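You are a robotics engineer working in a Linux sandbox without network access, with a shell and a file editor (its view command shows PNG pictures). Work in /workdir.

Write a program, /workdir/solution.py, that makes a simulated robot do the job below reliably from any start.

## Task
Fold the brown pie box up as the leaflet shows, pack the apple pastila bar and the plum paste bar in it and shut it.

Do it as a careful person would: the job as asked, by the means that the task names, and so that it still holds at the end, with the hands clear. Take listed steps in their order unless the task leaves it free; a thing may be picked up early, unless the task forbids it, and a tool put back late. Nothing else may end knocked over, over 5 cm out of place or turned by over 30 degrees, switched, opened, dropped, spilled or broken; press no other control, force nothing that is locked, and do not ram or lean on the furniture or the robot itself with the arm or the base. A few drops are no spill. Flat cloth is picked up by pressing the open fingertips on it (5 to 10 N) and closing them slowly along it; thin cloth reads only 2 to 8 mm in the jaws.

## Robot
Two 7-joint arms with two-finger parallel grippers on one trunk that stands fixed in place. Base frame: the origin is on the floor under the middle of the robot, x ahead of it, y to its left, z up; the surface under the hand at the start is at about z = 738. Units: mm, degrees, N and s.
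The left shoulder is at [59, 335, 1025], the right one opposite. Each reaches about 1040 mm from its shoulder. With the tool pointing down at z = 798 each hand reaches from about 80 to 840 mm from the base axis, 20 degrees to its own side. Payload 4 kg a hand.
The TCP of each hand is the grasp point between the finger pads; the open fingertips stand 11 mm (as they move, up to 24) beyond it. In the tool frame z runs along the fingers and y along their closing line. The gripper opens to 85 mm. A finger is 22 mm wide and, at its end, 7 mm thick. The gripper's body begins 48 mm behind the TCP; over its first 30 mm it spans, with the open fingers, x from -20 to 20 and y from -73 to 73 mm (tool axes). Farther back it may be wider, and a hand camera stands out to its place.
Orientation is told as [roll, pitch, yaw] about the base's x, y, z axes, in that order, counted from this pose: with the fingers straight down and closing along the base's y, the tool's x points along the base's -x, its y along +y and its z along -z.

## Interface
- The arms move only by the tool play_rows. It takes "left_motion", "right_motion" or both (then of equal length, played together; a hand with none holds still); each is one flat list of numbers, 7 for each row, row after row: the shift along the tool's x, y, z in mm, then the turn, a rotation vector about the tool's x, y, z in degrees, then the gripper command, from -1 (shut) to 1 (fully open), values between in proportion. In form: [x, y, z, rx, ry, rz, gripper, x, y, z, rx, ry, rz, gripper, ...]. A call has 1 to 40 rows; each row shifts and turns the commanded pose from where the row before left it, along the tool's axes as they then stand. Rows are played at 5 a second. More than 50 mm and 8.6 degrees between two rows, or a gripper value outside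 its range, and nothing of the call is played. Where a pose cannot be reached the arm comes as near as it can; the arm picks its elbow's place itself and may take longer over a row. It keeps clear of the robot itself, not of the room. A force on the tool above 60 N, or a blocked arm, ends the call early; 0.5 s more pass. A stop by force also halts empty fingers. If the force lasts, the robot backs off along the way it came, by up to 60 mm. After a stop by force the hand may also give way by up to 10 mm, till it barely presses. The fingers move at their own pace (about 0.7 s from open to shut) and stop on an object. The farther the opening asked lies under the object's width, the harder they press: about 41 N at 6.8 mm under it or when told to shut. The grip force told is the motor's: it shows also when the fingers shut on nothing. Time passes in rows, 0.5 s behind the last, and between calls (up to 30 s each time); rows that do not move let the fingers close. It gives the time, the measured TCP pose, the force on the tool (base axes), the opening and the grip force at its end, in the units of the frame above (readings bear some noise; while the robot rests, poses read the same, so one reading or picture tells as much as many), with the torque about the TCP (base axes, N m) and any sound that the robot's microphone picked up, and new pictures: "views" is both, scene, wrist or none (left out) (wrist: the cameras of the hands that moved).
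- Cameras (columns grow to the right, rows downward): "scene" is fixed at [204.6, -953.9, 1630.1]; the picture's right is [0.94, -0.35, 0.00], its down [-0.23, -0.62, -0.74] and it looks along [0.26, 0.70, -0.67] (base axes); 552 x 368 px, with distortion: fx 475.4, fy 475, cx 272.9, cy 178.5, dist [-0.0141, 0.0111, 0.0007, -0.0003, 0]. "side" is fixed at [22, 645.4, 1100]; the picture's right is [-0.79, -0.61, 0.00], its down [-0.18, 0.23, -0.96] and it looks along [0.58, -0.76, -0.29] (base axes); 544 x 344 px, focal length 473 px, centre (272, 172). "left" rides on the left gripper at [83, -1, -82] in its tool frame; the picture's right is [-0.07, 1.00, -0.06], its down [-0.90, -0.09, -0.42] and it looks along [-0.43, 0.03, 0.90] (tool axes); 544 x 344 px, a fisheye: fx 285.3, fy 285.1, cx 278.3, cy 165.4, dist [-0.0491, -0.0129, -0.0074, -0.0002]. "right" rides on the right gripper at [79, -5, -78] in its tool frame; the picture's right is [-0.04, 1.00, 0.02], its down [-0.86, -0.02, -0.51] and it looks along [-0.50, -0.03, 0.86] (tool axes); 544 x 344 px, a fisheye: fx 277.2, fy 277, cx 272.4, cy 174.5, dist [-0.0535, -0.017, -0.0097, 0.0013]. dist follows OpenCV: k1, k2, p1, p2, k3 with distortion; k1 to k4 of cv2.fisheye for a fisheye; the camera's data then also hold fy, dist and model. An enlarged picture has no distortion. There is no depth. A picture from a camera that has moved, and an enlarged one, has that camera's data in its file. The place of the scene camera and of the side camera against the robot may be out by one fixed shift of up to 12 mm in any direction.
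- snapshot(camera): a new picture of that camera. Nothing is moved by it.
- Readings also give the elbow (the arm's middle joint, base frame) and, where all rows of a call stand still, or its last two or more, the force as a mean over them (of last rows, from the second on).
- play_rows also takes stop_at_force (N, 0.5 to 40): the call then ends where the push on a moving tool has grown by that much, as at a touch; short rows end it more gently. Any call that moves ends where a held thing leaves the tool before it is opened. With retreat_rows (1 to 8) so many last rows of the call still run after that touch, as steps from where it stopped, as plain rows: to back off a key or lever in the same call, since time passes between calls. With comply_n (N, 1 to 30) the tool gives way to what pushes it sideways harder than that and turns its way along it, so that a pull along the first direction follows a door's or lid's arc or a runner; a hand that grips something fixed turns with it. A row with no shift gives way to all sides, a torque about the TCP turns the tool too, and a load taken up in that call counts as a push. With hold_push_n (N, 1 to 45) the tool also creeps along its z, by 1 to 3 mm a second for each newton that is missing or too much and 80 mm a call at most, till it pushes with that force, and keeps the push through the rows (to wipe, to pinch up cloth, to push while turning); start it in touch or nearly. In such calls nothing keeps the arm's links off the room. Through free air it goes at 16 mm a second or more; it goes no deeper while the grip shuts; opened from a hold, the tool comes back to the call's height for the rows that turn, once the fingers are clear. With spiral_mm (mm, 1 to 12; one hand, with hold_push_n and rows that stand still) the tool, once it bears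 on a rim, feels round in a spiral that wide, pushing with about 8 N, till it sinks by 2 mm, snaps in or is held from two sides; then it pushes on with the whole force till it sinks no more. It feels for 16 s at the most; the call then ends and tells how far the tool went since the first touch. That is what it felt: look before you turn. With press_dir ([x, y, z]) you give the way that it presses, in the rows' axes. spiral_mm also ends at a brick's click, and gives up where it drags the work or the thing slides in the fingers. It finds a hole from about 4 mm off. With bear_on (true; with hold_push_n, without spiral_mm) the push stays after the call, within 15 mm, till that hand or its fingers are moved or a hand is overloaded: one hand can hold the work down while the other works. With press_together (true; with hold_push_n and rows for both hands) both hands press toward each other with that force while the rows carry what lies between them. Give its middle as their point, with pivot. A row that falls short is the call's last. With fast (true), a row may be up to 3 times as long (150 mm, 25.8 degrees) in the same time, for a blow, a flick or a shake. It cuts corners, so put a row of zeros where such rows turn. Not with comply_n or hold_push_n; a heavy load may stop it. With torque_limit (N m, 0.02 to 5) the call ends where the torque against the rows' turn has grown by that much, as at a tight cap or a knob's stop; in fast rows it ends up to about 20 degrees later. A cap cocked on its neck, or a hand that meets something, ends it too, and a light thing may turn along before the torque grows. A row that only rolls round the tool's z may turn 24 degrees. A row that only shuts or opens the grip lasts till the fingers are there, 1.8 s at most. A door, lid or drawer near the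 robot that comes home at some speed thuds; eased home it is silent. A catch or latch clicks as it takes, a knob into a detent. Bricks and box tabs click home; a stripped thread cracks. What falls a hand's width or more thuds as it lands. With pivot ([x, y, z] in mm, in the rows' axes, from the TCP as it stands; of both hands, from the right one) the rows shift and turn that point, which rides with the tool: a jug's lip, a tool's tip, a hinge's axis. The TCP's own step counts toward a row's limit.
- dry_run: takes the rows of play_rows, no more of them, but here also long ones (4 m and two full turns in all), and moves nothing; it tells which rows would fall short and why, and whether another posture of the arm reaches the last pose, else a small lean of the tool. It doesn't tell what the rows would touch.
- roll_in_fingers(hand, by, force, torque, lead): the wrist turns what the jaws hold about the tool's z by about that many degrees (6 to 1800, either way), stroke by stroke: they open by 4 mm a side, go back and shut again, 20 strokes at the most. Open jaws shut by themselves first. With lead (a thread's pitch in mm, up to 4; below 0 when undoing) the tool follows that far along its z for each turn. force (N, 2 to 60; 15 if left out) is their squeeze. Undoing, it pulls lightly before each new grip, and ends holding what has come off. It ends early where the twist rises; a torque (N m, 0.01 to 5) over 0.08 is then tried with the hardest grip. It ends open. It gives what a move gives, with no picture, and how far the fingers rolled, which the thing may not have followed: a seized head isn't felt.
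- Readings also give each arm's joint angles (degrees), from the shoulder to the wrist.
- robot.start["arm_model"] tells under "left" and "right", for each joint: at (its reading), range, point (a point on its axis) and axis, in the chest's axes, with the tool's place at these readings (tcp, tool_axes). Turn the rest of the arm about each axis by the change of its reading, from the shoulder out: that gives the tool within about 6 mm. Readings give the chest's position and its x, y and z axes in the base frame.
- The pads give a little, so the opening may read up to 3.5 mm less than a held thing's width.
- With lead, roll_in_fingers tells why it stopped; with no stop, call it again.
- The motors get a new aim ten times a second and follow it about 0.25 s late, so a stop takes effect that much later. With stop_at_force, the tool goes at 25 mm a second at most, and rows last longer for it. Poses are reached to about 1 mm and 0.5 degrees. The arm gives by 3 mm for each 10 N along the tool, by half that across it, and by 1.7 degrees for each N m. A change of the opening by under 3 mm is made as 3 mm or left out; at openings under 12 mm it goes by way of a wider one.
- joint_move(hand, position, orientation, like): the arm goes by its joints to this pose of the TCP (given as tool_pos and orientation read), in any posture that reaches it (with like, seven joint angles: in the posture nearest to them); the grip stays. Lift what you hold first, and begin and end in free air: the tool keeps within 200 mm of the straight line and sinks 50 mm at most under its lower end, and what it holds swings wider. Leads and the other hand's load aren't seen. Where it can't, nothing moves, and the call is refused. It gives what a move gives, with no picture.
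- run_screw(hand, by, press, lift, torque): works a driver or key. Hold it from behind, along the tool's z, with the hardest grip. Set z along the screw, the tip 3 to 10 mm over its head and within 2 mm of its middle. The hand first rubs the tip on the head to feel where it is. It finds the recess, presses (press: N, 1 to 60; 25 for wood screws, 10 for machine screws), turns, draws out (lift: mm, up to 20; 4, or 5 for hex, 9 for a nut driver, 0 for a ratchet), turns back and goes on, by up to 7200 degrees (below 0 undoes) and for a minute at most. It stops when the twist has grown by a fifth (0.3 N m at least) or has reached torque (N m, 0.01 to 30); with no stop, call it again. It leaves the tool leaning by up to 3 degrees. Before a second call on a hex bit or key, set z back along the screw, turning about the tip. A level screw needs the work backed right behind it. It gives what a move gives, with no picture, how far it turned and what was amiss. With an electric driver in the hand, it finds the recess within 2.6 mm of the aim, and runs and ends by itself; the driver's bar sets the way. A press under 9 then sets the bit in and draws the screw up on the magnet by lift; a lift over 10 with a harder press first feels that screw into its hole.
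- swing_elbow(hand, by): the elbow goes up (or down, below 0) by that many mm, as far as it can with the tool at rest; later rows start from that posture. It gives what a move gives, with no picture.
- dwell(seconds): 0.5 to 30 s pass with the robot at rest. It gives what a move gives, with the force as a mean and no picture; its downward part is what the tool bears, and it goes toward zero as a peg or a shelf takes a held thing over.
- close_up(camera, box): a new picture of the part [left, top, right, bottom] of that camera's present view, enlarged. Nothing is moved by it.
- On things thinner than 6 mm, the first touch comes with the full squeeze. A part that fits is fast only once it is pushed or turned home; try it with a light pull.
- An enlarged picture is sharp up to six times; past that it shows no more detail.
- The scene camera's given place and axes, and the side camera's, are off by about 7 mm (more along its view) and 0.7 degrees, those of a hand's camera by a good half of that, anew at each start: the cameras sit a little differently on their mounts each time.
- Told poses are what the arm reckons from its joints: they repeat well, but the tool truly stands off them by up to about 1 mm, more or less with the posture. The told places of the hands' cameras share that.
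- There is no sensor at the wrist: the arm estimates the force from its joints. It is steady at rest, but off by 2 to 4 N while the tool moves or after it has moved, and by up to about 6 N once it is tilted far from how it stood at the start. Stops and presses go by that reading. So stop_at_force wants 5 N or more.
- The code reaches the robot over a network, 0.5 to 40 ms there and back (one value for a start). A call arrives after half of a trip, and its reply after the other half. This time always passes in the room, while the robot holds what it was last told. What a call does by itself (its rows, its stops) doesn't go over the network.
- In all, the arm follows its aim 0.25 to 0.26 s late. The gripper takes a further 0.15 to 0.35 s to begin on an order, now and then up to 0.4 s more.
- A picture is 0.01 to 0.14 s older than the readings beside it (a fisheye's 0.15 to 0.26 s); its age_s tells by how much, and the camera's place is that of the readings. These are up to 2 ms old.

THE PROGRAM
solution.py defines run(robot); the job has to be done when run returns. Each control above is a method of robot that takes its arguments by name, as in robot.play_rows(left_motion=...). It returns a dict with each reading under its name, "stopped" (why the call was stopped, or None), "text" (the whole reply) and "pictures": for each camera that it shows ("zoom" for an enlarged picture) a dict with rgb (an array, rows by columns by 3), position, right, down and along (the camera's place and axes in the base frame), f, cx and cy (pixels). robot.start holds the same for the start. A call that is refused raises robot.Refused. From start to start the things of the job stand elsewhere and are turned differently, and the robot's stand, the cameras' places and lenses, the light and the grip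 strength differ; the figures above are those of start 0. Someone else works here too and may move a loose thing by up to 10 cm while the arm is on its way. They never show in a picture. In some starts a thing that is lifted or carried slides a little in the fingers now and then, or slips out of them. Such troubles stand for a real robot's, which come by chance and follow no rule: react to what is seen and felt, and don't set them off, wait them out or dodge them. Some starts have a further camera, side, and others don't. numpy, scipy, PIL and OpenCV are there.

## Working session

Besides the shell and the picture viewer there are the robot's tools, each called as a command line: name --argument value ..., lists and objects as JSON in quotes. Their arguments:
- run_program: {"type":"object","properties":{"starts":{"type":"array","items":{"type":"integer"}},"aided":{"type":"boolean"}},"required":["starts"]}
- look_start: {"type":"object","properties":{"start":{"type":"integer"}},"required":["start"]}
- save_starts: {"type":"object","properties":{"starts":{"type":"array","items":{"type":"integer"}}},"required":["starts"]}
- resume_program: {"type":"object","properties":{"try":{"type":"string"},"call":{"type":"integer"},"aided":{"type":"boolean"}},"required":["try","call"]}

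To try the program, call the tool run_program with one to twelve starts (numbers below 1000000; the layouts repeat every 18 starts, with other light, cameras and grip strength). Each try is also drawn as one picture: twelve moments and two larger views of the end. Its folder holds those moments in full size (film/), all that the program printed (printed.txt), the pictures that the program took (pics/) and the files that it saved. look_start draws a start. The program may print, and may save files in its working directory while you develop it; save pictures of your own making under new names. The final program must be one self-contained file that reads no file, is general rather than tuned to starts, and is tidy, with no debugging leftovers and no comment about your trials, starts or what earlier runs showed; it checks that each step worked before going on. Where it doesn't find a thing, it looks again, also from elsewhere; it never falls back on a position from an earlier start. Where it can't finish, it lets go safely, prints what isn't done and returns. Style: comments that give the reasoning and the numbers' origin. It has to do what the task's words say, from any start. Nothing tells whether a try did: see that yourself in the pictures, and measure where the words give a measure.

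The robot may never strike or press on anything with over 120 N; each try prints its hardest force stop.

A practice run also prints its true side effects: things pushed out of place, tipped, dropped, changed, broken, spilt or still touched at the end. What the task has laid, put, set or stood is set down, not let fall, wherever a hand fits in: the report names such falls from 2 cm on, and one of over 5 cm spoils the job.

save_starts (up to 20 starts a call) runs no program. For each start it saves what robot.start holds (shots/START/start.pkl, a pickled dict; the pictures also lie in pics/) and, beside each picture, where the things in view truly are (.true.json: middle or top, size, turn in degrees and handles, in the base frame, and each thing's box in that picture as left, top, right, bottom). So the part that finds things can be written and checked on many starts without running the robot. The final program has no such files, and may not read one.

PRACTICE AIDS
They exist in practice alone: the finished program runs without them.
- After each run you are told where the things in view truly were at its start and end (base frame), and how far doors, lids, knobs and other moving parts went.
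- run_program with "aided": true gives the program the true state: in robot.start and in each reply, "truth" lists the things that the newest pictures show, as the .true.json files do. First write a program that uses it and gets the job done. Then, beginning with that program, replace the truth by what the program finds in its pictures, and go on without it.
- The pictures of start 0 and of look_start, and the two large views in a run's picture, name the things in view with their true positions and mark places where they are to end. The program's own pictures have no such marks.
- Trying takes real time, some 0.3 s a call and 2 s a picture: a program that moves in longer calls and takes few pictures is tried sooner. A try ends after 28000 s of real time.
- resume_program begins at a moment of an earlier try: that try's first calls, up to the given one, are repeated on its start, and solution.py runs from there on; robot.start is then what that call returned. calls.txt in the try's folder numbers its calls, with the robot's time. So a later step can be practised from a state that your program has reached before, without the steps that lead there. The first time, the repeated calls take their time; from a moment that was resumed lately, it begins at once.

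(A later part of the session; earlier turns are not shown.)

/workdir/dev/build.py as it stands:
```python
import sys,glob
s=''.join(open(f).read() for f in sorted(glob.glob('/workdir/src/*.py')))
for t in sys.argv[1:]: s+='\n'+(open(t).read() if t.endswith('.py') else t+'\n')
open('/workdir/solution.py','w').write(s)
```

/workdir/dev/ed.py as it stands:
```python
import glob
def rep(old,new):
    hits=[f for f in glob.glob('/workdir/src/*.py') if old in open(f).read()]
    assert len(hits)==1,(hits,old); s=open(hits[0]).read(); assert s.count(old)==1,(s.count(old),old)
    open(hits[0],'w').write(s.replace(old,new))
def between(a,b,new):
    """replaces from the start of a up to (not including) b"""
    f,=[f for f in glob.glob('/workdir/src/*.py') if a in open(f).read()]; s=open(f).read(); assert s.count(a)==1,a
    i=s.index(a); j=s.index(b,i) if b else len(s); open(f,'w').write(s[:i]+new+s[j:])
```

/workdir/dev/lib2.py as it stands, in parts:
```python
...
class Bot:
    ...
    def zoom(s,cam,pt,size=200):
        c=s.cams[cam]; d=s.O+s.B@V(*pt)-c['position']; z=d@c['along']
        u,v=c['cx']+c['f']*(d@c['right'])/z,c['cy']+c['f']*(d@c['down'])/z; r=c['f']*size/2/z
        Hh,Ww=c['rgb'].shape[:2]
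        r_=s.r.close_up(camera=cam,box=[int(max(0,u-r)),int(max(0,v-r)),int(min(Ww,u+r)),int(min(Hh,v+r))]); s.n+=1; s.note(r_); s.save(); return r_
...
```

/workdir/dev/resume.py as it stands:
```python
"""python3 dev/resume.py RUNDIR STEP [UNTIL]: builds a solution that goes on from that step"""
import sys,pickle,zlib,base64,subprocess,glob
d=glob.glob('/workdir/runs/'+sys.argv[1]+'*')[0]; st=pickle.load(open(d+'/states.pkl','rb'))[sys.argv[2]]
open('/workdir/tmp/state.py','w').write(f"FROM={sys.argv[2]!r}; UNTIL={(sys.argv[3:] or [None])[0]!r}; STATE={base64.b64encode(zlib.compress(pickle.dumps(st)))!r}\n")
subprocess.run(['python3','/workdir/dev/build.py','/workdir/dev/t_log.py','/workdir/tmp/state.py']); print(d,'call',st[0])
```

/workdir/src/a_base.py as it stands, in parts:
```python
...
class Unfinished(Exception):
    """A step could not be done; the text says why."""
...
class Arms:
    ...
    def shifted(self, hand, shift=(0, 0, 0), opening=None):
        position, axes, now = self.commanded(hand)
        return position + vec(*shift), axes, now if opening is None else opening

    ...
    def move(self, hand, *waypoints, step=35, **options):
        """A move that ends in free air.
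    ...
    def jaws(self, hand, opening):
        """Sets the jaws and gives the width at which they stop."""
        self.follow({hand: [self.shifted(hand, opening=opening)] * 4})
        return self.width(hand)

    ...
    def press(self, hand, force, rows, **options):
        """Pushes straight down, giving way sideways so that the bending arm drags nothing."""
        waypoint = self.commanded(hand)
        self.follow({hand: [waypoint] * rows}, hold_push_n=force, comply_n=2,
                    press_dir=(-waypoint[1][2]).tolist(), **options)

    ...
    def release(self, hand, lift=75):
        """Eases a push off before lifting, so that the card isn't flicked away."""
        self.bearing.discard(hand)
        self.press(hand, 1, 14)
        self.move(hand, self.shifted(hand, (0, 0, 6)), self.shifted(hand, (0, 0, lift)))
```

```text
truly, parts that move: brown pie box right back ear turns from 90 (shut) to 0 (open) degrees: 0 at the start, -78.9 to 150.1 on the way, 89.4 at the end; brown pie box right side turns from 90 (shut) to 0 (open) degrees: -0 at the start, -0 to 161.4 on the way, 89.6 at the end; brown pie box back wall turns from 90 (shut) to 0 (open) degrees: -0 at the start, -1.9 to 90.5 on the way, 87.5 at the end; brown pie box inner wall turns from 90 (shut) to 0 (open) degrees: -0 at the start, -0 to 109.5 on the way, 87.8 at the end; brown pie box right lid wing turns from 90 (shut) to 0 (open) degrees: 0 at the start, -0.7 to 172 on the way, 94.5 at the end; brown pie box wall top turns from 90 (shut) to 0 (open) degrees: -0 at the start, -0.2 to 96.2 on the way, 91.4 at the end; brown pie box lid turns from 90 (shut) to 0 (open) degrees: 0 at the start, -1.8 to 92.8 on the way, 92.8 at the end; brown pie box right front ear turns from 90 (shut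) to 0 (open) degrees: -0 at the start, -78.9 to 149.7 on the way, 89.6 at the end
gap -0.5; WLH[159 165 50]; @[547 -208 -10]; ns87 fs86 nfe-39 ffe-36 nbe-39 fbe-37; nfe87 ffe87 nbe87 fbe87; fw30 wt34; fw90 wt70 iw109; fs90 wt94 iw87; @[538 -130 -14]; bw33 nw56 fwg56 flap54; bw1 nw95 fwg94; bw41 lid6; bw88 lid93 flap87; DONE

start 14: the program ran to its end; ended at 699 s after 230 calls; force stops 0; side effects: none; picture: runs/059_start14/film.png
truly, at the start (base frame, mm): brown pie box middle [465.0, -145.0, 733.0], turned -177.0 degrees; apple pastila bar middle [591.0, 164.0, 751.0], turned 170.0 degrees; brown pie box inside top [465.0, -147.0, 734.0], turned -177.0 degrees; plum paste bar middle [569.0, 105.0, 751.0], turned 171.0 degrees; brown pie box left back ear middle [577.0, -238.0, 733.0], turned to 0.0 degrees (shut 90.0, open 0.0); brown pie box back wall middle [471.0, -247.0, 733.0], turned to -0.0 degrees (shut 90.0, open 0.0); sweets board middle [576.0, 145.0, 737.0], turned 81.0 degrees; brown pie box left lid wing middle [572.0, -341.0, 733.0], turned to 0.0 degrees (shut 90.0, open 0.0); brown pie box left side middle [572.0, -139.0, 733.0], turned to -0.0 degrees (shut 90.0, open 0.0); brown pie box lid middle [476.0, -343.0, 733.0], turned to 0.0 degrees (shut 90.0, open 0.0); brown pie box right back ear middle [364.0, -250.0, 733.0], turned to 0.0 degrees (shut 90.0, open 0.0); brown pie box right lid wing middle [381.0, -351.0, 733.0], turned to 0.0 degrees (shut 90.0, open 0.0); brown pie box inner wall middle [456.0, 19.0, 733.0], turned to 0.0 degrees (shut 90.0, open 0.0); brown pie box right side middle [358.0, -151.0, 733.0], turned to -0.0 degrees (shut 90.0, open 0.0); brown pie box lid flap middle [481.0, -434.0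, 733.0], turned to 0.0 degrees (shut 90.0, open 0.0); brown pie box left front ear middle [566.0, -40.0, 733.0], turned to -0.0 degrees (shut 90.0, open 0.0)
truly, at the end (base frame, mm): brown pie box middle [542.0, -122.0, 733.0], turned 166.0 degrees; apple pastila bar middle [551.0, -90.0, 745.0], turned 165.0 degrees; brown pie box inside top [541.0, -124.0, 734.0], turned 166.0 degrees; plum paste bar middle [536.0, -149.0, 745.0], turned 166.0 degrees; orange t-shirt middle [526.0, -639.0, 763.0], its own corners (two of the hem, then the upper outer ends) [[527.0, -719.0, 733.0], [522.0, -646.0, 732.0], [627.0, -595.0, 732.0], [447.0, -690.0, 732.0]], the middle of its top edge [553.0, -557.0, 736.0], 21% lying open; brown pie box back wall middle [524.0, -193.0, 761.0], turned to 89.2 degrees (shut 90.0, open 0.0); sweets board middle [576.0, 145.0, 737.0], turned 81.0 degrees; brown pie box right back ear middle [477.0, -178.0, 761.0], turned to 89.6 degrees (shut 90.0, open 0.0); brown pie box left back ear middle [573.0, -202.0, 761.0], turned to 89.6 degrees (shut 90.0, open 0.0); brown pie box lid middle [540.0, -128.0, 788.0], turned to 91.4 degrees (shut 90.0, open 0.0)
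truly, parts that move: brown pie box left back ear turns from 90 (shut) to 0 (open) degrees: 0 at the start, -78.3 to 149.5 on the way, 89.6 at the end; brown pie box back wall turns from 90 (shut) to 0 (open) degrees: -0 at the start, -1.7 to 90.4 on the way, 89.2 at the end; brown pie box left lid wing turns from 90 (shut) to 0 (open) degrees: 0 at the start, 0 to 172 on the way, 94.1 at the end; brown pie box left side turns from 90 (shut) to 0 (open) degrees: -0 at the start, -0 to 161.2 on the way, 89.3 at the end; brown pie box lid turns from 90 (shut) to 0 (open) degrees: 0 at the start, -1.5 to 91.4 on the way, 91.4 at the end; brown pie box right back ear turns from 90 (shut) to 0 (open) degrees: 0 at the start, -78.9 to 150.5 on the way, 89.6 at the end; brown pie box right lid wing turns from 90 (shut) to 0 (open) degrees: 0 at the start, -0.2 to 172 on the way, 94.4 at the end; brown pie box inner wall turns from 90 (shut) to 0 (open) degrees: 0 at the start, 0 to 124.1 on the way, 92.1 at the end
gap -1.2; WLH[157 146 57]; @[516 -204 -10]; ns88 fs87 nfe-40 ffe-38 nbe-39 fbe-38; nfe87 ffe87 nbe87 fbe87; fw32 wt11 iw27; fw90 wt56 iw122; wt91 iw90; @[540 -130 -14]; bw33 nw56 fwg56 flap54; bw2 nw94 fwg94; wt87 bw40 lid6; bw89 lid91 flap89; DONE

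start 15: the program ran to its end; ended at 660 s after 222 calls; force stops 0; side effects: none; picture: runs/059_start15/film.png
truly, at the start (base frame, mm): brown pie box middle [539.0, -218.0, 738.0], turned 171.0 degrees; apple pastila bar middle [565.0, 52.0, 756.0], turned -23.0 degrees; brown pie box inside top [539.0, -220.0, 739.0], turned 171.0 degrees; plum paste bar middle [605.0, 100.0, 756.0], turned -28.0 degrees; brown pie box right back ear middle [427.0, -302.0, 738.0], turned to 0.0 degrees (shut 90.0, open 0.0); brown pie box back wall middle [524.0, -317.0, 738.0], turned to -0.0 degrees (shut 90.0, open 0.0); brown pie box right side middle [442.0, -203.0, 738.0], turned to -0.0 degrees (shut 90.0, open 0.0); brown pie box right lid wing middle [422.0, -401.0, 738.0], turned to 0.0 degrees (shut 90.0, open 0.0); brown pie box lid middle [509.0, -411.0, 738.0], turned to 0.0 degrees (shut 90.0, open 0.0); brown pie box left back ear middle [621.0, -332.0, 738.0], turned to 0.0 degrees (shut 90.0, open 0.0); brown pie box left side middle [636.0, -233.0, 738.0], turned to -0.0 degrees (shut 90.0, open 0.0); brown pie box right front ear middle [458.0, -105.0, 738.0], turned to -0.0 degrees (shut 90.0, open 0.0); brown pie box left lid wing middle [595.0, -428.0, 738.0], turned to 0.0 degrees (shut 90.0, open 0.0); sweets board middle [578.0, 77.0, 742.0], turned -121.0 degrees; brown pie box front wall middle [555.0, -119.0, 738.0], turned to -0.0 degrees (shut 90.0, open 0.0); pie box leaflet middle [753.0, -323.0, 869.0], turned -103.0 degrees
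truly, at the end (base frame, mm): brown pie box middle [508.0, -171.0, 738.0], turned 168.0 degrees; apple pastila bar middle [516.0, -135.0, 750.0], turned -12.0 degrees; brown pie box inside top [508.0, -173.0, 739.0], turned 168.0 degrees; plum paste bar middle [503.0, -194.0, 750.0], turned -12.0 degrees; orange t-shirt middle [509.0, -710.0, 768.0], its own corners (two of the hem, then the upper outer ends) [[505.0, -789.0, 738.0], [504.0, -717.0, 738.0], [612.0, -671.0, 737.0], [427.0, -756.0, 737.0]], the middle of its top edge [540.0, -629.0, 741.0], 21% lying open; brown pie box back wall middle [493.0, -245.0, 764.0], turned to 87.6 degrees (shut 90.0, open 0.0); brown pie box right back ear middle [451.0, -232.0, 764.0], turned to 89.4 degrees (shut 90.0, open 0.0); brown pie box left back ear middle [537.0, -250.0, 764.0], turned to 89.4 degrees (shut 90.0, open 0.0); brown pie box lid middle [507.0, -178.0, 788.0], turned to 93.4 degrees (shut 90.0, open 0.0); pie box leaflet middle [753.0, -323.0, 869.0], turned -103.0 degrees; brown pie box right lid wing middle [443.0, -162.0, 768.0], turned to 94.5 degrees (shut 90.0, open 0.0); brown pie box left lid wing middle [573.0, -189.0, 768.0], turned to 94.3 degrees (shut 90.0, open 0.0); brown pie box right side middle [437.0, -156.0, 764.0], turned to 89.5 degrees (shut 90.0, open 0.0); brown pie box left side middle [579.0, -186.0, 764.0], turned to 89.5 degrees (shut 90.0, open 0.0); sweets board middle [578.0, 77.0, 742.0], turned -121.0 degrees
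truly, parts that move: brown pie box right back ear turns from 90 (shut) to 0 (open) degrees: 0 at the start, -78.9 to 150.5 on the way, 89.4 at the end; brown pie box back wall turns from 90 (shut) to 0 (open) degrees: -0 at the start, -1.6 to 90.5 on the way, 87.6 at the end; brown pie box right side turns from 90 (shut) to 0 (open) degrees: -0 at the start, -0 to 161.3 on the way, 89.5 at the end; brown pie box right lid wing turns from 90 (shut) to 0 (open) degrees: 0 at the start, -0.5 to 172 on the way, 94.5 at the end; brown pie box lid turns from 90 (shut) to 0 (open) degrees: 0 at the start, -1.6 to 93.4 on the way, 93.4 at the end; brown pie box left back ear turns from 90 (shut) to 0 (open) degrees: 0 at the start, -77.2 to 149.8 on the way, 89.4 at the end; brown pie box left side turns from 90 (shut) to 0 (open) degrees: -0 at the start, -0 to 160.7 on the way, 89.5 at the end; brown pie box right front ear turns from 90 (shut) to 0 (open) degrees: -0 at the start, -78.9 to 150.2 on the way, 89.6 at the end
gap 0.2; WLH[145 150 52]; @[514 -231 -10]; ns87 fs86 nfe-39 ffe-37 nbe-39 fbe-36; nfe87 ffe87 nbe87 fbe87; fw30 wt27 iw9; fw90 wt70 iw109; fs90 wt93 iw88; @[509 -176 -12]; bw32 nw56 fwg56 flap54; bw2 nw95 fwg94; bw41 lid7; bw88 lid93 flap86; DONE

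start 16: the program ran to its end; ended at 666 s after 223 calls; force stops 0; side effects: none; picture: runs/059_start16/film.png
truly, at the start (base frame, mm): brown pie box middle [550.0, -223.0, 742.0], turned 166.0 degrees; apple pastila bar middle [498.0, 128.0, 761.0], turned 167.0 degrees; brown pie box inside top [550.0, -225.0, 743.0], turned 166.0 degrees; plum paste bar middle [519.0, 204.0, 761.0], turned 170.0 degrees; sweets board middle [517.0, 166.0, 747.0], turned 75.0 degrees; brown pie box right side middle [450.0, -199.0, 742.0], turned to -0.0 degrees (shut 90.0, open 0.0); brown pie box right back ear middle [424.0, -306.0, 742.0], turned to 0.0 degrees (shut 90.0, open 0.0); brown pie box back wall middle [524.0, -333.0, 742.0], turned to -0.0 degrees (shut 90.0, open 0.0); brown pie box right front ear middle [476.0, -93.0, 742.0], turned to -0.0 degrees (shut 90.0, open 0.0); brown pie box left side middle [651.0, -248.0, 742.0], turned to -0.0 degrees (shut 90.0, open 0.0); brown pie box front wall middle [577.0, -114.0, 742.0], turned to -0.0 degrees (shut 90.0, open 0.0); brown pie box left back ear middle [625.0, -354.0, 742.0], turned to 0.0 degrees (shut 90.0, open 0.0); brown pie box right lid wing middle [408.0, -420.0, 742.0], turned to 0.0 degrees (shut 90.0, open 0.0); brown pie box lid middle [499.0, -438.0, 742.0], turned to 0.0 degrees (shut 90.0, open 0.0); brown pie box wall top middle [584.0, -82.0, 742.0], turned to -0.0 degrees (shut 90.0, open 0.0); brown pie box inner wall middle [592.0, -51.0, 742.0], turned to 0.0 degrees (shut 90.0, open 0.0)
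truly, at the end (base frame, mm): brown pie box middle [545.0, -123.0, 742.0], turned 166.0 degrees; apple pastila bar middle [556.0, -81.0, 754.0], turned 166.0 degrees; brown pie box inside top [545.0, -124.0, 743.0], turned 166.0 degrees; plum paste bar middle [542.0, -141.0, 754.0], turned 165.0 degrees; orange t-shirt middle [577.0, -657.0, 772.0], its own corners (two of the hem, then the upper outer ends) [[578.0, -737.0, 742.0], [573.0, -664.0, 742.0], [677.0, -612.0, 741.0], [498.0, -709.0, 741.0]], the middle of its top edge [603.0, -575.0, 745.0], 21% lying open; sweets board middle [517.0, 166.0, 747.0], turned 75.0 degrees; brown pie box back wall middle [524.0, -205.0, 771.0], turned to 88.0 degrees (shut 90.0, open 0.0); brown pie box right back ear middle [482.0, -189.0, 771.0], turned to 89.9 degrees (shut 90.0, open 0.0); brown pie box left back ear middle [569.0, -212.0, 771.0], turned to 89.9 degrees (shut 90.0, open 0.0); brown pie box lid middle [543.0, -129.0, 800.0], turned to 92.0 degrees (shut 90.0, open 0.0)
truly, parts that move: brown pie box right side turns from 90 (shut) to 0 (open) degrees: -0 at the start, -0 to 161.5 on the way, 89.2 at the end; brown pie box right back ear turns from 90 (shut) to 0 (open) degrees: 0 at the start, -78.9 to 150.6 on the way, 89.9 at the end; brown pie box back wall turns from 90 (shut) to 0 (open) degrees: -0 at the start, -2.4 to 90.4 on the way, 88 at the end; brown pie box right front ear turns from 90 (shut) to 0 (open) degrees: -0 at the start, -78.9 to 150 on the way, 89.6 at the end; brown pie box left side turns from 90 (shut) to 0 (open) degrees: -0 at the start, -0 to 161.2 on the way, 89.2 at the end; brown pie box front wall turns from 90 (shut) to 0 (open) degrees: -0 at the start, -0.5 to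 90.5 on the way, 89.6 at the end; brown pie box left back ear turns from 90 (shut) to 0 (open) degrees: 0 at the start, -78.3 to 149.8 on the way, 89.9 at the end; brown pie box right lid wing turns from 90 (shut) to 0 (open) degrees: 0 at the start, -0.4 to 172 on the way, 94.8 at the end
gap 0.7; WLH[148 168 58]; @[543 -214 -12]; ns88 fs87 nfe-39 ffe-38 nbe-39 fbe-38; nfe87 ffe87 nbe88 fbe87; fw32 wt5 iw36; fw90 wt57 iw121; wt84 iw97; @[541 -128 -14]; bw85 nw55 fwg56 flap54; bw1 nw95 fwg95; wt80 bw38 lid8; bw88 lid92 flap88; DONE

start 17: the program ran to its end; ended at 678 s after 223 calls; force stops 0; side effects: none; picture: runs/059_start17/film.png
truly, at the start (base frame, mm): brown pie box middle [511.0, -104.0, 745.0], turned 155.0 degrees; apple pastila bar middle [585.0, 302.0, 763.0], turned 95.0 degrees; brown pie box inside top [511.0, -106.0, 747.0], turned 155.0 degrees; plum paste bar middle [529.0, 240.0, 763.0], turned 95.0 degrees; sweets board middle [556.0, 271.0, 750.0], turned -162.0 degrees; brown pie box right side middle [411.0, -58.0, 745.0], turned to -0.0 degrees (shut 90.0, open 0.0); brown pie box right back ear middle [368.0, -152.0, 745.0], turned to 0.0 degrees (shut 90.0, open 0.0); brown pie box back wall middle [467.0, -201.0, 745.0], turned to -0.0 degrees (shut 90.0, open 0.0); brown pie box right front ear middle [455.0, 37.0, 745.0], turned to -0.0 degrees (shut 90.0, open 0.0); brown pie box front wall middle [555.0, -8.0, 745.0], turned to -0.0 degrees (shut 90.0, open 0.0); brown pie box wall top middle [569.0, 21.0, 745.0], turned to -0.0 degrees (shut 90.0, open 0.0); brown pie box left side middle [612.0, -150.0, 745.0], turned to -0.0 degrees (shut 90.0, open 0.0); brown pie box left back ear middle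 [569.0, -244.0, 745.0], turned to 0.0 degrees (shut 90.0, open 0.0); brown pie box inner wall middle [582.0, 50.0, 745.0], turned to -0.0 degrees (shut 90.0, open 0.0); brown pie box right lid wing middle [334.0, -254.0, 745.0], turned to 0.0 degrees (shut 90.0, open 0.0); brown pie box lid middle [425.0, -292.0, 745.0], turned to -0.0 degrees (shut 90.0, open 0.0)
truly, at the end (base frame, mm): brown pie box middle [553.0, -28.0, 745.0], turned 167.0 degrees; apple pastila bar middle [563.0, 10.0, 757.0], turned 165.0 degrees; brown pie box inside top [553.0, -29.0, 747.0], turned 167.0 degrees; plum paste bar middle [549.0, -49.0, 757.0], turned 166.0 degrees; sweets board middle [556.0, 271.0, 750.0], turned -162.0 degrees; orange t-shirt middle [642.0, -574.0, 776.0], its own corners (two of the hem, then the upper outer ends) [[654.0, -652.0, 745.0], [639.0, -581.0, 745.0], [736.0, -516.0, 745.0], [571.0, -636.0, 745.0]], the middle of its top edge [657.0, -489.0, 749.0], 21% lying open; brown pie box right front ear middle [521.0, 56.0, 774.0], turned to 89.6 degrees (shut 90.0, open 0.0); brown pie box wall top middle [571.0, 44.0, 802.0], turned to 92.3 degrees (shut 90.0, open 0.0); brown pie box front wall middle [571.0, 48.0, 774.0], turned to 89.5 degrees (shut 90.0, open 0.0); brown pie box inner wall middle [570.0, 41.0, 774.0], turned to 87.0 degrees (shut 90.0, open 0.0); brown pie box lid flap middle [569.0, 36.0, 778.0], turned to 87.5 degrees (shut 90.0, open 0.0)
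truly, parts that move: brown pie box right side turns from 90 (shut) to 0 (open) degrees: -0 at the start, -0 to 161.8 on the way, 89.9 at the end; brown pie box right back ear turns from 90 (shut) to 0 (open) degrees: 0 at the start, -78.9 to 149.7 on the way, 89.5 at the end; brown pie box back wall turns from 90 (shut) to 0 (open) degrees: -0 at the start, -1.9 to 90.4 on the way, 87.8 at the end; brown pie box right front ear turns from 90 (shut) to 0 (open) degrees: -0 at the start, -78.9 to 149.9 on the way, 89.6 at the end; brown pie box front wall turns from 90 (shut) to 0 (open) degrees: -0 at the start, -0.2 to 90.4 on the way, 89.5 at the end; brown pie box wall top turns from 90 (shut) to 0 (open) degrees: -0 at the start, -0.2 to 97.1 on the way, 92.3 at the end; brown pie box left side turns from 90 (shut) to 0 (open) degrees: -0 at the start, -0 to 161.3 on the way, 89.8 at the end; brown pie box left back ear turns from 90 (shut) to 0 (open) degrees: 0 at the start, -78.6 to 149.8 on the way, 89.6 at the end
gap 0.7; WLH[164 155 58]; @[521 -141 -13]; ns88 fs87 nfe-40 ffe-38 nbe-40 fbe-38; nfe87 ffe88 nbe87 fbe87; fw31 wt32 iw6; fs90 fw90 wt70 iw110; wt95 iw86; @[552 -34 -13]; bw34 nw56 fwg56 flap54; bw1 nw95 fwg95; bw40 lid6; bw88 lid92 flap88; DONE
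```

```bash
cd /workdir; for s in 11 16 14 17; do echo S$s; awk '/== roll_inner/,/== crease_lid/' runs/059_start$s/log.txt | cut -c1-170; grep -n "wt=" runs/059_start$s/log.txt | tail -2 | cut -c1-170; done; ls *.png tmp/*.png | head -40; grep -il leaflet -r notes* 2>/dev/null
```

```text
S11
== roll_inner_wall
102 roll_inner_wall+16 | l p[-34 214 62] e[0 -0 -1] F[0 1 2] g70.5/0 |
103 roll_inner_wall+18 | l p[-34 74 69] e[-1 -0 1] F[1 -0 2] g70.5/1 | fw=81 wt=61 iw=13
104 roll_inner_wall+18 | l p[-37 61 25] e[-1 0 0] F[0 -1 2] g25.1/2 | ns=90 fs=90 nfe=90 ffe=90 fw=89 wt=96 iw=60 stopped in row 14 (left hand): the held thing left the t
105 roll_inner_wall+18 | l p[-37 61 25] e[-1 0 0] F[-1 1 3] g25.7/2 |
106 roll_inner_wall+24 | l p[-37 65 26] e[-1 -2 0] F[-0 -1 2] g15.7/9 | wt=75 iw=96
107 roll_inner_wall+24 | l p[-37 68 27] e[-1 0 -0] F[-3 2 2] g9.7/21 | wt=70 iw=110
== lock_tabs
108 lock_tabs+3 | l p[-37 68 27] e[0 -0 0] F[-1 1 -0] g9.7/21 |
109 press+3 | r p[-3 -19 8] e[-3 -1 1] F[0 1 2] g0.0/27 |
110 release+4 | r p[0 -20 98] e[-0 -1 0] F[-0 1 -0] g0.0/30 |
111 lock_tabs+6 | r p[55 73 72] e[-1 1 -0] F[1 0 -1] g0.0/30 |
112 lock_tabs+9 | l p[-37 68 27] e[0 0 0] F[1 1 1] g9.2/20 | wt=74 iw=106
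113 press+3 | r p[56 71 63] e[2 -3 -10] F[1 -3 30] g0.0/26 | wt=82 iw=98 heard: click, click
114 lock_tabs+15 | l p[-37 68 26] e[0 0 -0] F[3 1 0] g9.7/20 | wt=85 iw=96
115 press+3 | r p[53 69 62] e[-2 -5 -11] F[2 -0 -0] g0.0/30 |
116 release+4 | r p[54 69 86] e[-1 -5 -12] F[1 -0 -1] g0.0/30 |
117 lock_tabs+17 | r p[54 -52 117] e[0 -1 0] F[0 2 -1] g0.0/30 |
== place_tray
118 place_tray+8 | l p[-13 155 27] e[-0 -0 0] F[2 1 0] g9.7/20 | brown[18 85 2 -3 0]
119 locate+3 | r p[-38 -142 189] e[0 -1 0] F[-0 1 1] g85.3/0 | brown[-1 0 2 0 0]
   fit [ 541.2 -130.1  735.8] -14.1 [] 0.98
   fit [ 541.2 -130.1  735.8] -14.1 [] 0.98
== crease_lid
142:113 press+3 | r p[56 71 63] e[2 -3 -10] F[1 -3 30] g0.0/26 | wt=82 iw=98 heard: click, click
143:114 lock_tabs+15 | l p[-37 68 26] e[0 0 -0] F[3 1 0] g9.7/20 | wt=85 iw=96
S16
== roll_inner_wall
102 roll_inner_wall+16 | l p[-31 228 63] e[0 -0 -1] F[-1 0 -0] g70.3/0 |
103 roll_inner_wall+18 | l p[-30 86 69] e[-1 0 -0] F[-0 -1 1] g70.3/1 | fw=81 wt=13 iw=67
104 roll_inner_wall+18 | l p[-32 71 29] e[-0 -2 4] F[-1 -4 3] g27.1/2 | nfe=90 ffe=90 fw=90 wt=24 iw=128
105 roll_inner_wall+24 | l p[-32 78 29] e[-0 -2 -1] F[2 -6 -2] g13.2/3 | wt=51 iw=121
106 roll_inner_wall+24 | l p[-34 80 29] e[-1 -0 -1] F[-2 -2 -1] g9.9/6 | ns=88 wt=57
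== lock_tabs
107 lock_tabs+3 | l p[-34 80 29] e[-0 0 0] F[-0 -3 -1] g9.9/5 |
108 press+3 | r p[-5 -33 9] e[-3 -2 -1] F[-3 -1 3] g0.0/30 |
109 release+4 | r p[-2 -38 98] e[-0 -8 -2] F[-1 -0 -1] g0.0/29 | wt=59 iw=120
110 lock_tabs+6 | r p[52 85 74] e[-0 -0 0] F[-2 -0 0] g0.0/30 |
111 lock_tabs+9 | l p[-33 81 29] e[0 1 -0] F[-0 -0 0] g9.6/21 | wt=55 iw=124
112 press+3 | r p[53 83 65] e[1 -2 -9] F[0 -1 2] g0.0/29 | wt=66 iw=114 brown[2 3 3 1 0] stopped in row 5 (left hand): the held thing left the tool; the commanded pose is
113 press+3 | r p[52 87 65] e[-1 1 -10] F[-4 -1 30] g0.0/27 | fs=89 wt=82 iw=98 heard: click, click
114 lock_tabs+15 | l p[-33 84 29] e[-0 1 0] F[1 1 1] g9.6/34 |
115 press+3 | r p[48 83 64] e[-4 -2 -10] F[-2 -0 1] g0.0/30 |
116 release+4 | r p[48 82 90] e[-4 -3 -10] F[-0 3 -1] g0.0/30 |
117 lock_tabs+17 | r p[49 -38 120] e[0 -0 0] F[-1 2 -0] g0.0/29 |
== place_tray
118 place_tray+8 | l p[-46 163 30] e[0 -0 0] F[-2 1 -0] g9.6/35 | brown[-15 81 3 -2 0]
119 locate+3 | r p[-38 -153 188] e[-0 1 -1] F[2 2 -1] g85.1/0 | brown[1 3 3 0 0]
   fit [ 541.  -127.8  739.5] -14.1 [] 0.95
   fit [ 541.  -127.8  739.5] -14.1 [] 0.95
== crease_lid
142:113 press+3 | r p[52 87 65] e[-1 1 -10] F[-4 -1 30] g0.0/27 | fs=89 wt=82 iw=98 heard: click, click
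196:161 raise_back+16 | l p[-32 80 32] e[2 -0 3] F[0 0 -0] g30.4/0 | wt=80
S14
== roll_inner_wall
108 roll_inner_wall+16 | l p[-35 215 62] e[0 -1 0] F[2 -1 -0] g70.4/0 |
109 roll_inner_wall+18 | l p[-33 73 62] e[1 -1 1] F[2 -1 3] g71.3/2 | nfe=89 ffe=89 fw=86 wt=25 iw=56
110 roll_inner_wall+18 | l p[-36 62 26] e[1 -0 2] F[1 -1 3] g26.7/2 | fw=90 wt=29 iw=124
111 roll_inner_wall+24 | l p[-37 68 26] e[0 -2 -1] F[3 -4 0] g15.5/6 | ns=87 wt=47 iw=122
112 roll_inner_wall+24 | l p[-36 70 27] e[0 0 -1] F[-0 0 -0] g10.8/9 | wt=56
== lock_tabs
113 lock_tabs+3 | l p[-36 70 27] e[-0 0 0] F[-1 1 -0] g10.5/8 |
114 press+3 | r p[-4 -22 9] e[-3 -3 -1] F[0 -0 2] g0.0/19 | wt=59 iw=120 brown[0 0 2 0 0]
115 release+4 | r p[2 -30 98] e[2 -12 -2] F[-0 0 0] g0.0/19 |
116 lock_tabs+6 | r p[57 75 72] e[1 0 -0] F[-1 -1 -0] g0.0/18 |
117 lock_tabs+9 | l p[-36 70 27] e[0 -0 0] F[1 -1 -1] g10.5/16 | wt=54 iw=123
118 press+3 | r p[57 72 62] e[0 -2 -10] F[-1 -3 30] g0.0/13 | ns=89 fs=89 wt=90 iw=91 heard: click, click
119 lock_tabs+15 | l p[-36 70 26] e[-0 0 -0] F[2 -1 -1] g9.6/23 |
120 press+3 | r p[53 70 62] e[-3 -4 -10] F[-0 -1 1] g0.0/18 |
121 release+4 | r p[55 71 87] e[-1 -4 -10] F[1 -1 1] g0.0/18 |
122 lock_tabs+17 | r p[55 -49 117] e[-0 0 1] F[1 -1 -0] g0.0/18 |
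== place_tray
123 place_tray+8 | l p[-14 146 27] e[0 -0 1] F[3 -0 0] g9.6/22 | brown[17 75 2 -4 0]
124 locate+3 | r p[-38 -142 189] e[0 1 1] F[-0 1 1] g85.2/0 | brown[-0 1 2 0 0]
   fit [ 540.5 -129.5  730.6] -13.7 [] 0.94
   fit [ 540.5 -129.5  730.6] -13.7 [] 0.94
== crease_lid
149:118 press+3 | r p[57 72 62] e[0 -2 -10] F[-1 -3 30] g0.0/13 | ns=89 fs=89 wt=90 iw=91 heard: click, click
203:166 raise_back+16 | l p[-37 70 28] e[-1 -1 0] F[2 -1 -0] g30.4/0 | wt=87
S17
== roll_inner_wall
102 roll_inner_wall+16 | l p[-39 222 63] e[-0 1 -0] F[-1 -0 0] g70.7/0 |
103 roll_inner_wall+18 | l p[-37 79 70] e[0 -1 1] F[0 0 1] g70.7/1 | fw=80 wt=61 iw=13
104 roll_inner_wall+18 | l p[-39 64 32] e[2 2 7] F[-0 -1 -1] g31.7/4 | ns=90 fs=90 nfe=90 ffe=90 fw=88 wt=97 iw=44 stopped in row 12 (left hand): the held thing left the 
105 roll_inner_wall+18 | l p[-39 67 28] e[1 -0 3] F[-0 -0 4] g26.8/3 | iw=56
106 roll_inner_wall+24 | l p[-39 70 28] e[1 -3 -1] F[3 -4 -4] g18.7/20 | wt=85 iw=81
107 roll_inner_wall+24 | l p[-39 73 29] e[1 -1 -0] F[3 -3 -3] g12.7/16 | wt=71 iw=103
108 roll_inner_wall+24 | l p[-39 74 29] e[1 0 -0] F[1 -0 -0] g9.6/31 | iw=110
== lock_tabs
109 lock_tabs+3 | l p[-39 74 29] e[-0 -0 0] F[-2 -1 -2] g9.1/30 |
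110 press+3 | r p[-3 -27 8] e[-3 -2 0] F[-1 1 0] g0.0/29 |
111 release+4 | r p[-1 -29 99] e[-1 -4 1] F[-1 0 -1] g0.0/29 |
112 lock_tabs+6 | r p[61 78 72] e[1 -0 -1] F[-1 -1 -2] g0.0/29 |
113 lock_tabs+9 | l p[-39 74 29] e[-0 -0 -0] F[-1 1 -1] g9.6/3 | wt=74 iw=106
114 press+3 | r p[61 78 63] e[0 -1 -10] F[-2 -3 31] g0.0/27 | wt=95 iw=86 heard: click, click
115 lock_tabs+15 | l p[-39 74 29] e[-0 -0 -0] F[0 1 -1] g9.6/35 |
116 press+3 | r p[57 74 61] e[-3 -4 -11] F[-0 -1 0] g0.0/30 |
117 release+4 | r p[57 74 86] e[-3 -4 -12] F[-1 -1 -1] g0.0/30 |
118 lock_tabs+17 | r p[57 -46 116] e[-0 -0 0] F[-0 -0 -0] g0.0/30 |
== place_tray
119 place_tray+8 | l p[-26 184 29] e[0 -1 -0] F[-1 -0 -0] g9.6/36 | brown[11 109 3 -1 0]
120 locate+3 | r p[-38 -146 190] e[-0 1 1] F[0 -0 -1] g85.3/0 | brown[-0 -1 2 0 0]
   fit [551.9 -34.4 743.1] -13.4 [] 0.95
   fit [551.9 -34.4 743.1] -13.4 [] 0.95
== crease_lid
143:114 press+3 | r p[61 78 63] e[0 -1 -10] F[-2 -3 31] g0.0/27 | wt=95 iw=86 heard: click, click
197:162 raise_back+16 | l p[-37 75 30] e[1 -2 0] F[-1 -0 -1] g30.4/0 | wt=92
tmp/m.png
tmp/m_left0.png
tmp/m_left1.png
tmp/m_right0.png
tmp/m_right1.png
tmp/m_scene0.png
tmp/m_scene1.png
tmp/m_side0.png
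tmp/m_side1.png
tmp/s0.png
tmp/s1.png
tmp/s10.png
tmp/s11.png
tmp/s12.png
tmp/s13.png
tmp/s14.png
tmp/s15.png
tmp/s16.png
tmp/s17.png
tmp/s2.png
tmp/s3.png
tmp/s4.png
tmp/s5.png
tmp/s6.png
tmp/s7.png
tmp/s8.png
tmp/s9.png
tmp/top0.png
tmp/top1.pngls: cannot access '*.png': No such file or directory
```

View /workdir/runs/059_start16/film.png

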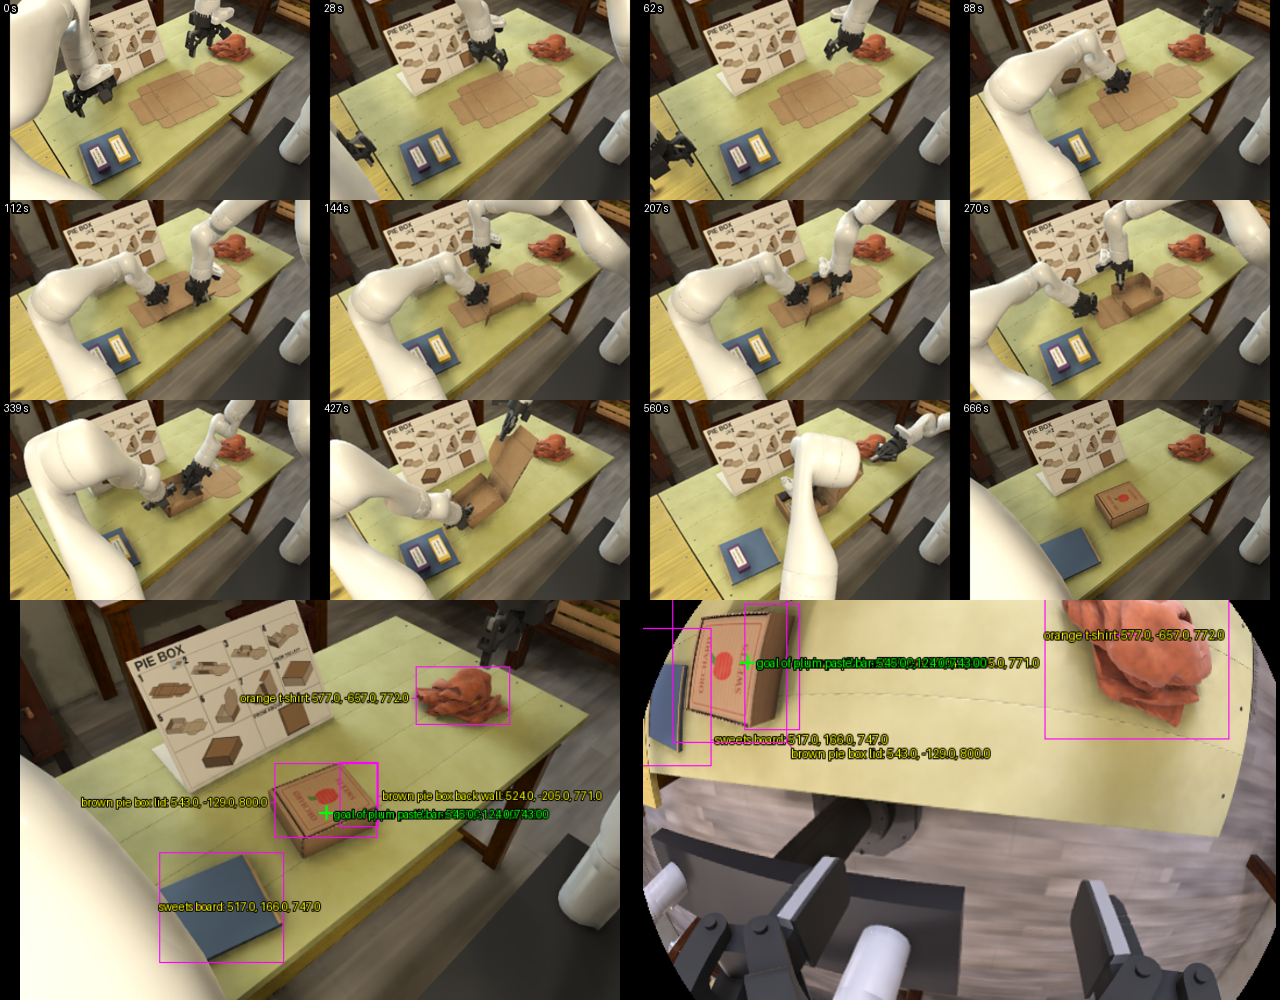

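```bash
cd /workdir; ls runs/002*/pics runs/003*/pics 2>/dev/null | head -30; find runs -name "*zoom*.png" | head -30
```

```text
runs/002_start6/pics:
000_left.json
000_left.png
000_right.json
000_right.png
000_scene.json
000_scene.png
000_side.json
000_side.png
001_right.json
001_right.png
001_scene.json
001_scene.png
002_zoom.json
002_zoom.png
003_zoom.json
003_zoom.png
004_zoom.json
004_zoom.png
005_zoom.json
005_zoom.png
006_zoom.json
006_zoom.png
007_zoom.json
007_zoom.png
008_zoom.json
008_zoom.png
009_zoom.json
009_zoom.png
010_zoom.json
runs/008_start16/pics/033_zoom.png
runs/008_start16/pics/023_zoom.png
runs/008_start16/pics/037_zoom.png
runs/008_start16/pics/028_zoom.png
runs/013_start16/pics/087_zoom.png
runs/013_start16/pics/064_zoom.png
runs/040_start16/pics/217_zoom.png
runs/040_start16/pics/213_zoom.png
runs/039_start16/pics/205_zoom.png
runs/035_start16/pics/163_zoom.png
runs/035_start16/pics/158_zoom.png
runs/035_start16/pics/153_zoom.png
runs/010_start16/pics/030_zoom.png
runs/010_start16/pics/024_zoom.png
runs/032_start16/pics/122_zoom.png
runs/032_start16/pics/125_zoom.png
runs/042_start16/pics/221_zoom.png
runs/042_start16/pics/232_zoom.png
runs/042_start16/pics/223_zoom.png
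runs/042_start16/pics/227_zoom.png
runs/011_start16/pics/021_zoom.png
runs/011_start16/pics/041_zoom.png
runs/011_start16/pics/046_zoom.png
runs/027_start16/pics/140_zoom.png
runs/007_start16/pics/033_zoom.png
runs/007_start16/pics/023_zoom.png
runs/007_start16/pics/029_zoom.png
runs/007_start16/pics/038_zoom.png
runs/029_start16/pics/052_zoom.png
runs/029_start16/pics/045_zoom.png
```

```bash
cd /workdir/tmp; python3 - <<'EOF'
import cv2,glob,numpy as np
fs=sorted(glob.glob('/workdir/runs/002_start6/pics/*zoom.png')); print(len(fs))
ims=[cv2.imread(f) for f in fs]; print([i.shape for i in ims])
ims=[cv2.resize(i,(480,330)) for i in ims]
while len(ims)%3: ims.append(ims[0]*0)
cv2.imwrite('m.png',np.vstack([np.hstack(ims[i:i+3]) for i in range(0,len(ims),3)]))
EOF
```

```text
11
[(544, 544, 3), (544, 544, 3), (544, 544, 3), (544, 544, 3), (544, 544, 3), (544, 544, 3), (544, 544, 3), (544, 544, 3), (544, 544, 3), (544, 544, 3), (544, 544, 3)]
```

View /workdir/tmp/m.png

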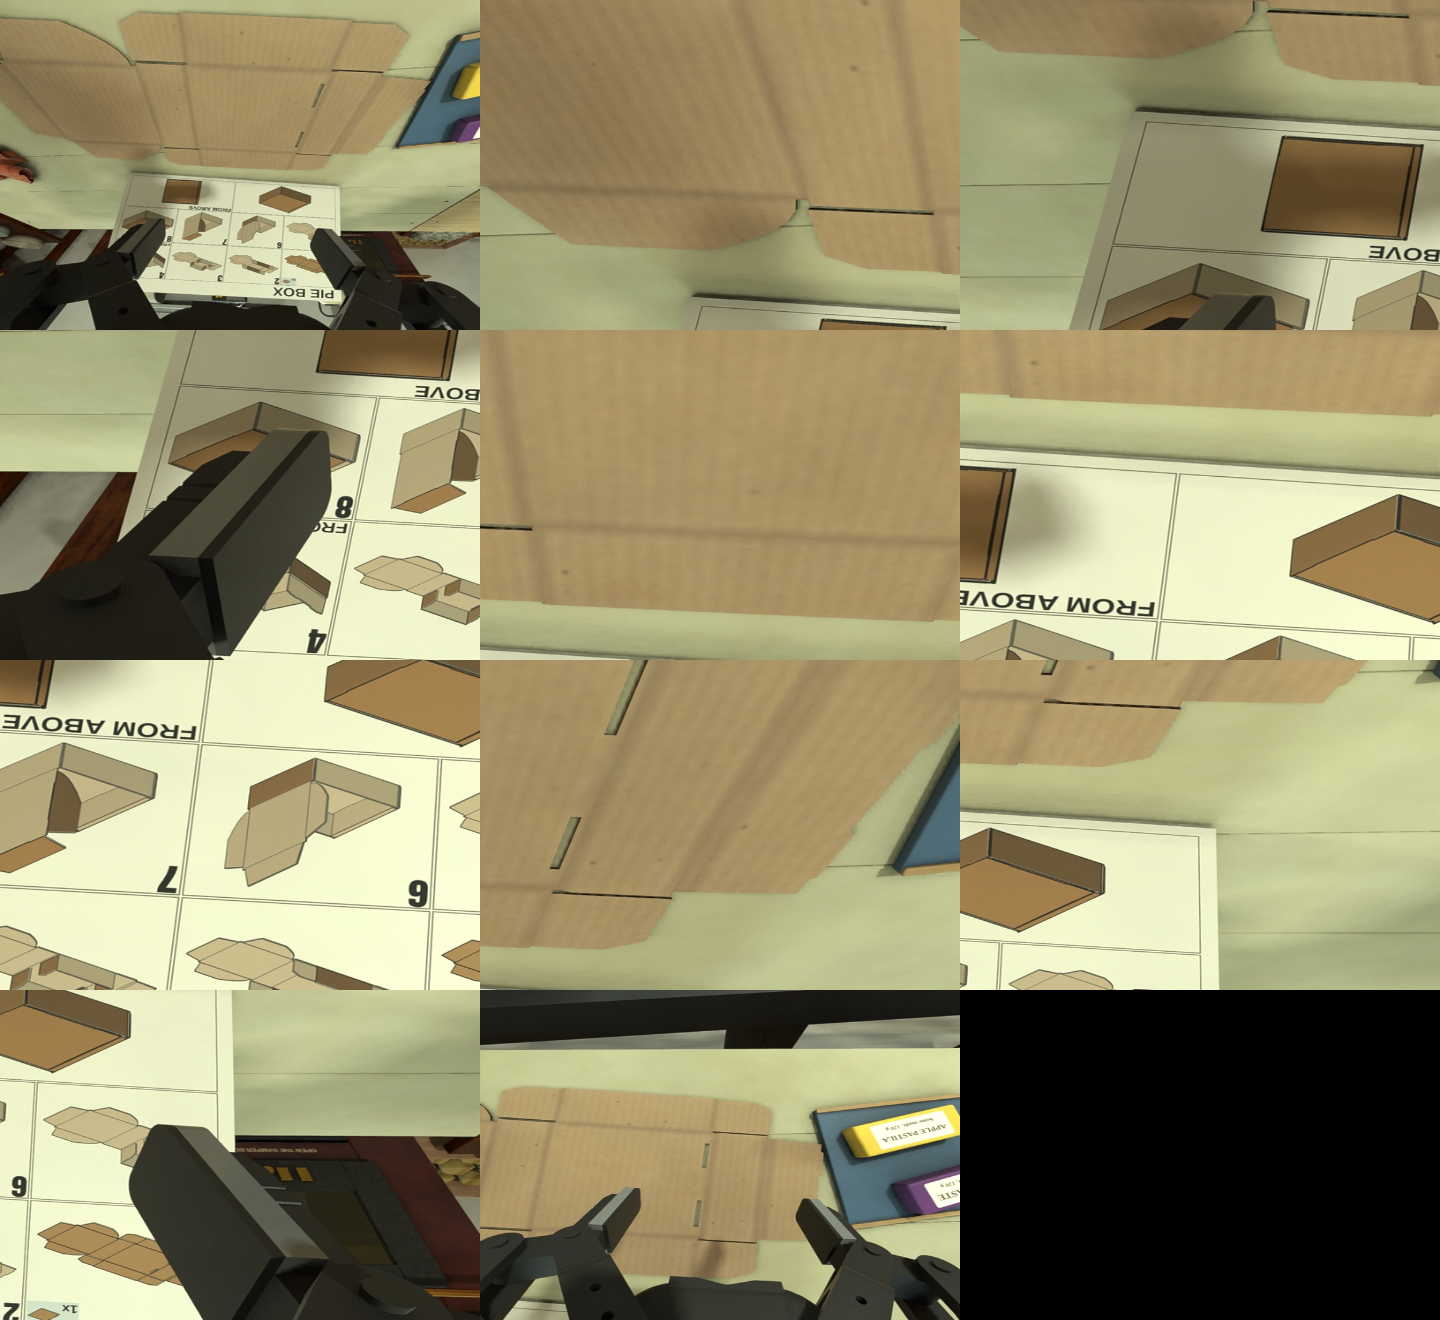

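```bash
cd /workdir; PYTHONPATH=dev python3 - <<'EOF'
from ed import *
between('''        for force in 32, 45, 45:''','''    # ------------------------------------------------------------------------ the lid''','''        for force in 32, 45, 45:
            self.press("right", force, 12)
            if self.heard.count("click") >= 2:
                break
            self.jaws("left", self.jaws("left", 0) - 0.8)
        else:
            raise Unfinished("the inner wall's tabs haven't clicked home")
        # The slots hold the tabs now, so the jaws can let the wall sink its last millimetre.
        self.jaws("left", 14)
        self.press("right", 28, 8)
        self.jaws("left", 0)
        self.release("right", 25)
        self.move("right", self.shifted("right", (0, -120, 30)))

''')
EOF
grep -n "slots hold" -B12 -A8 src/c_job.py; python3 dev/resume.py 059_start16 lock_tabs raise_back
```

```text
351-        spot, axes = (blank.side - 22, blank.front - 5), tool(90, 8, -30)
352-        self.move("right", tip((spot[0], spot[1] - 50, blank.height + 45), axes, 0),
353-                  tip((*spot, blank.height + 12), axes, 0, (7, 0)))
354-        # A hard pinch would hold the inner wall up by friction.
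355-        self.jaws("left", self.width("left") - 0.8)
356-        for force in 32, 45, 45:
357-            self.press("right", force, 12)
358-            if self.heard.count("click") >= 2:
359-                break
360-            self.jaws("left", self.jaws("left", 0) - 0.8)
361-        else:
362-            raise Unfinished("the inner wall's tabs haven't clicked home")
363:        # The slots hold the tabs now, so the jaws can let the wall sink its last millimetre.
364-        self.jaws("left", 14)
365-        self.press("right", 28, 8)
366-        self.jaws("left", 0)
367-        self.release("right", 25)
368-        self.move("right", self.shifted("right", (0, -120, 30)))
369-
370-    # ------------------------------------------------------------------------ the lid
371-
/workdir/runs/059_start16 call 106
```

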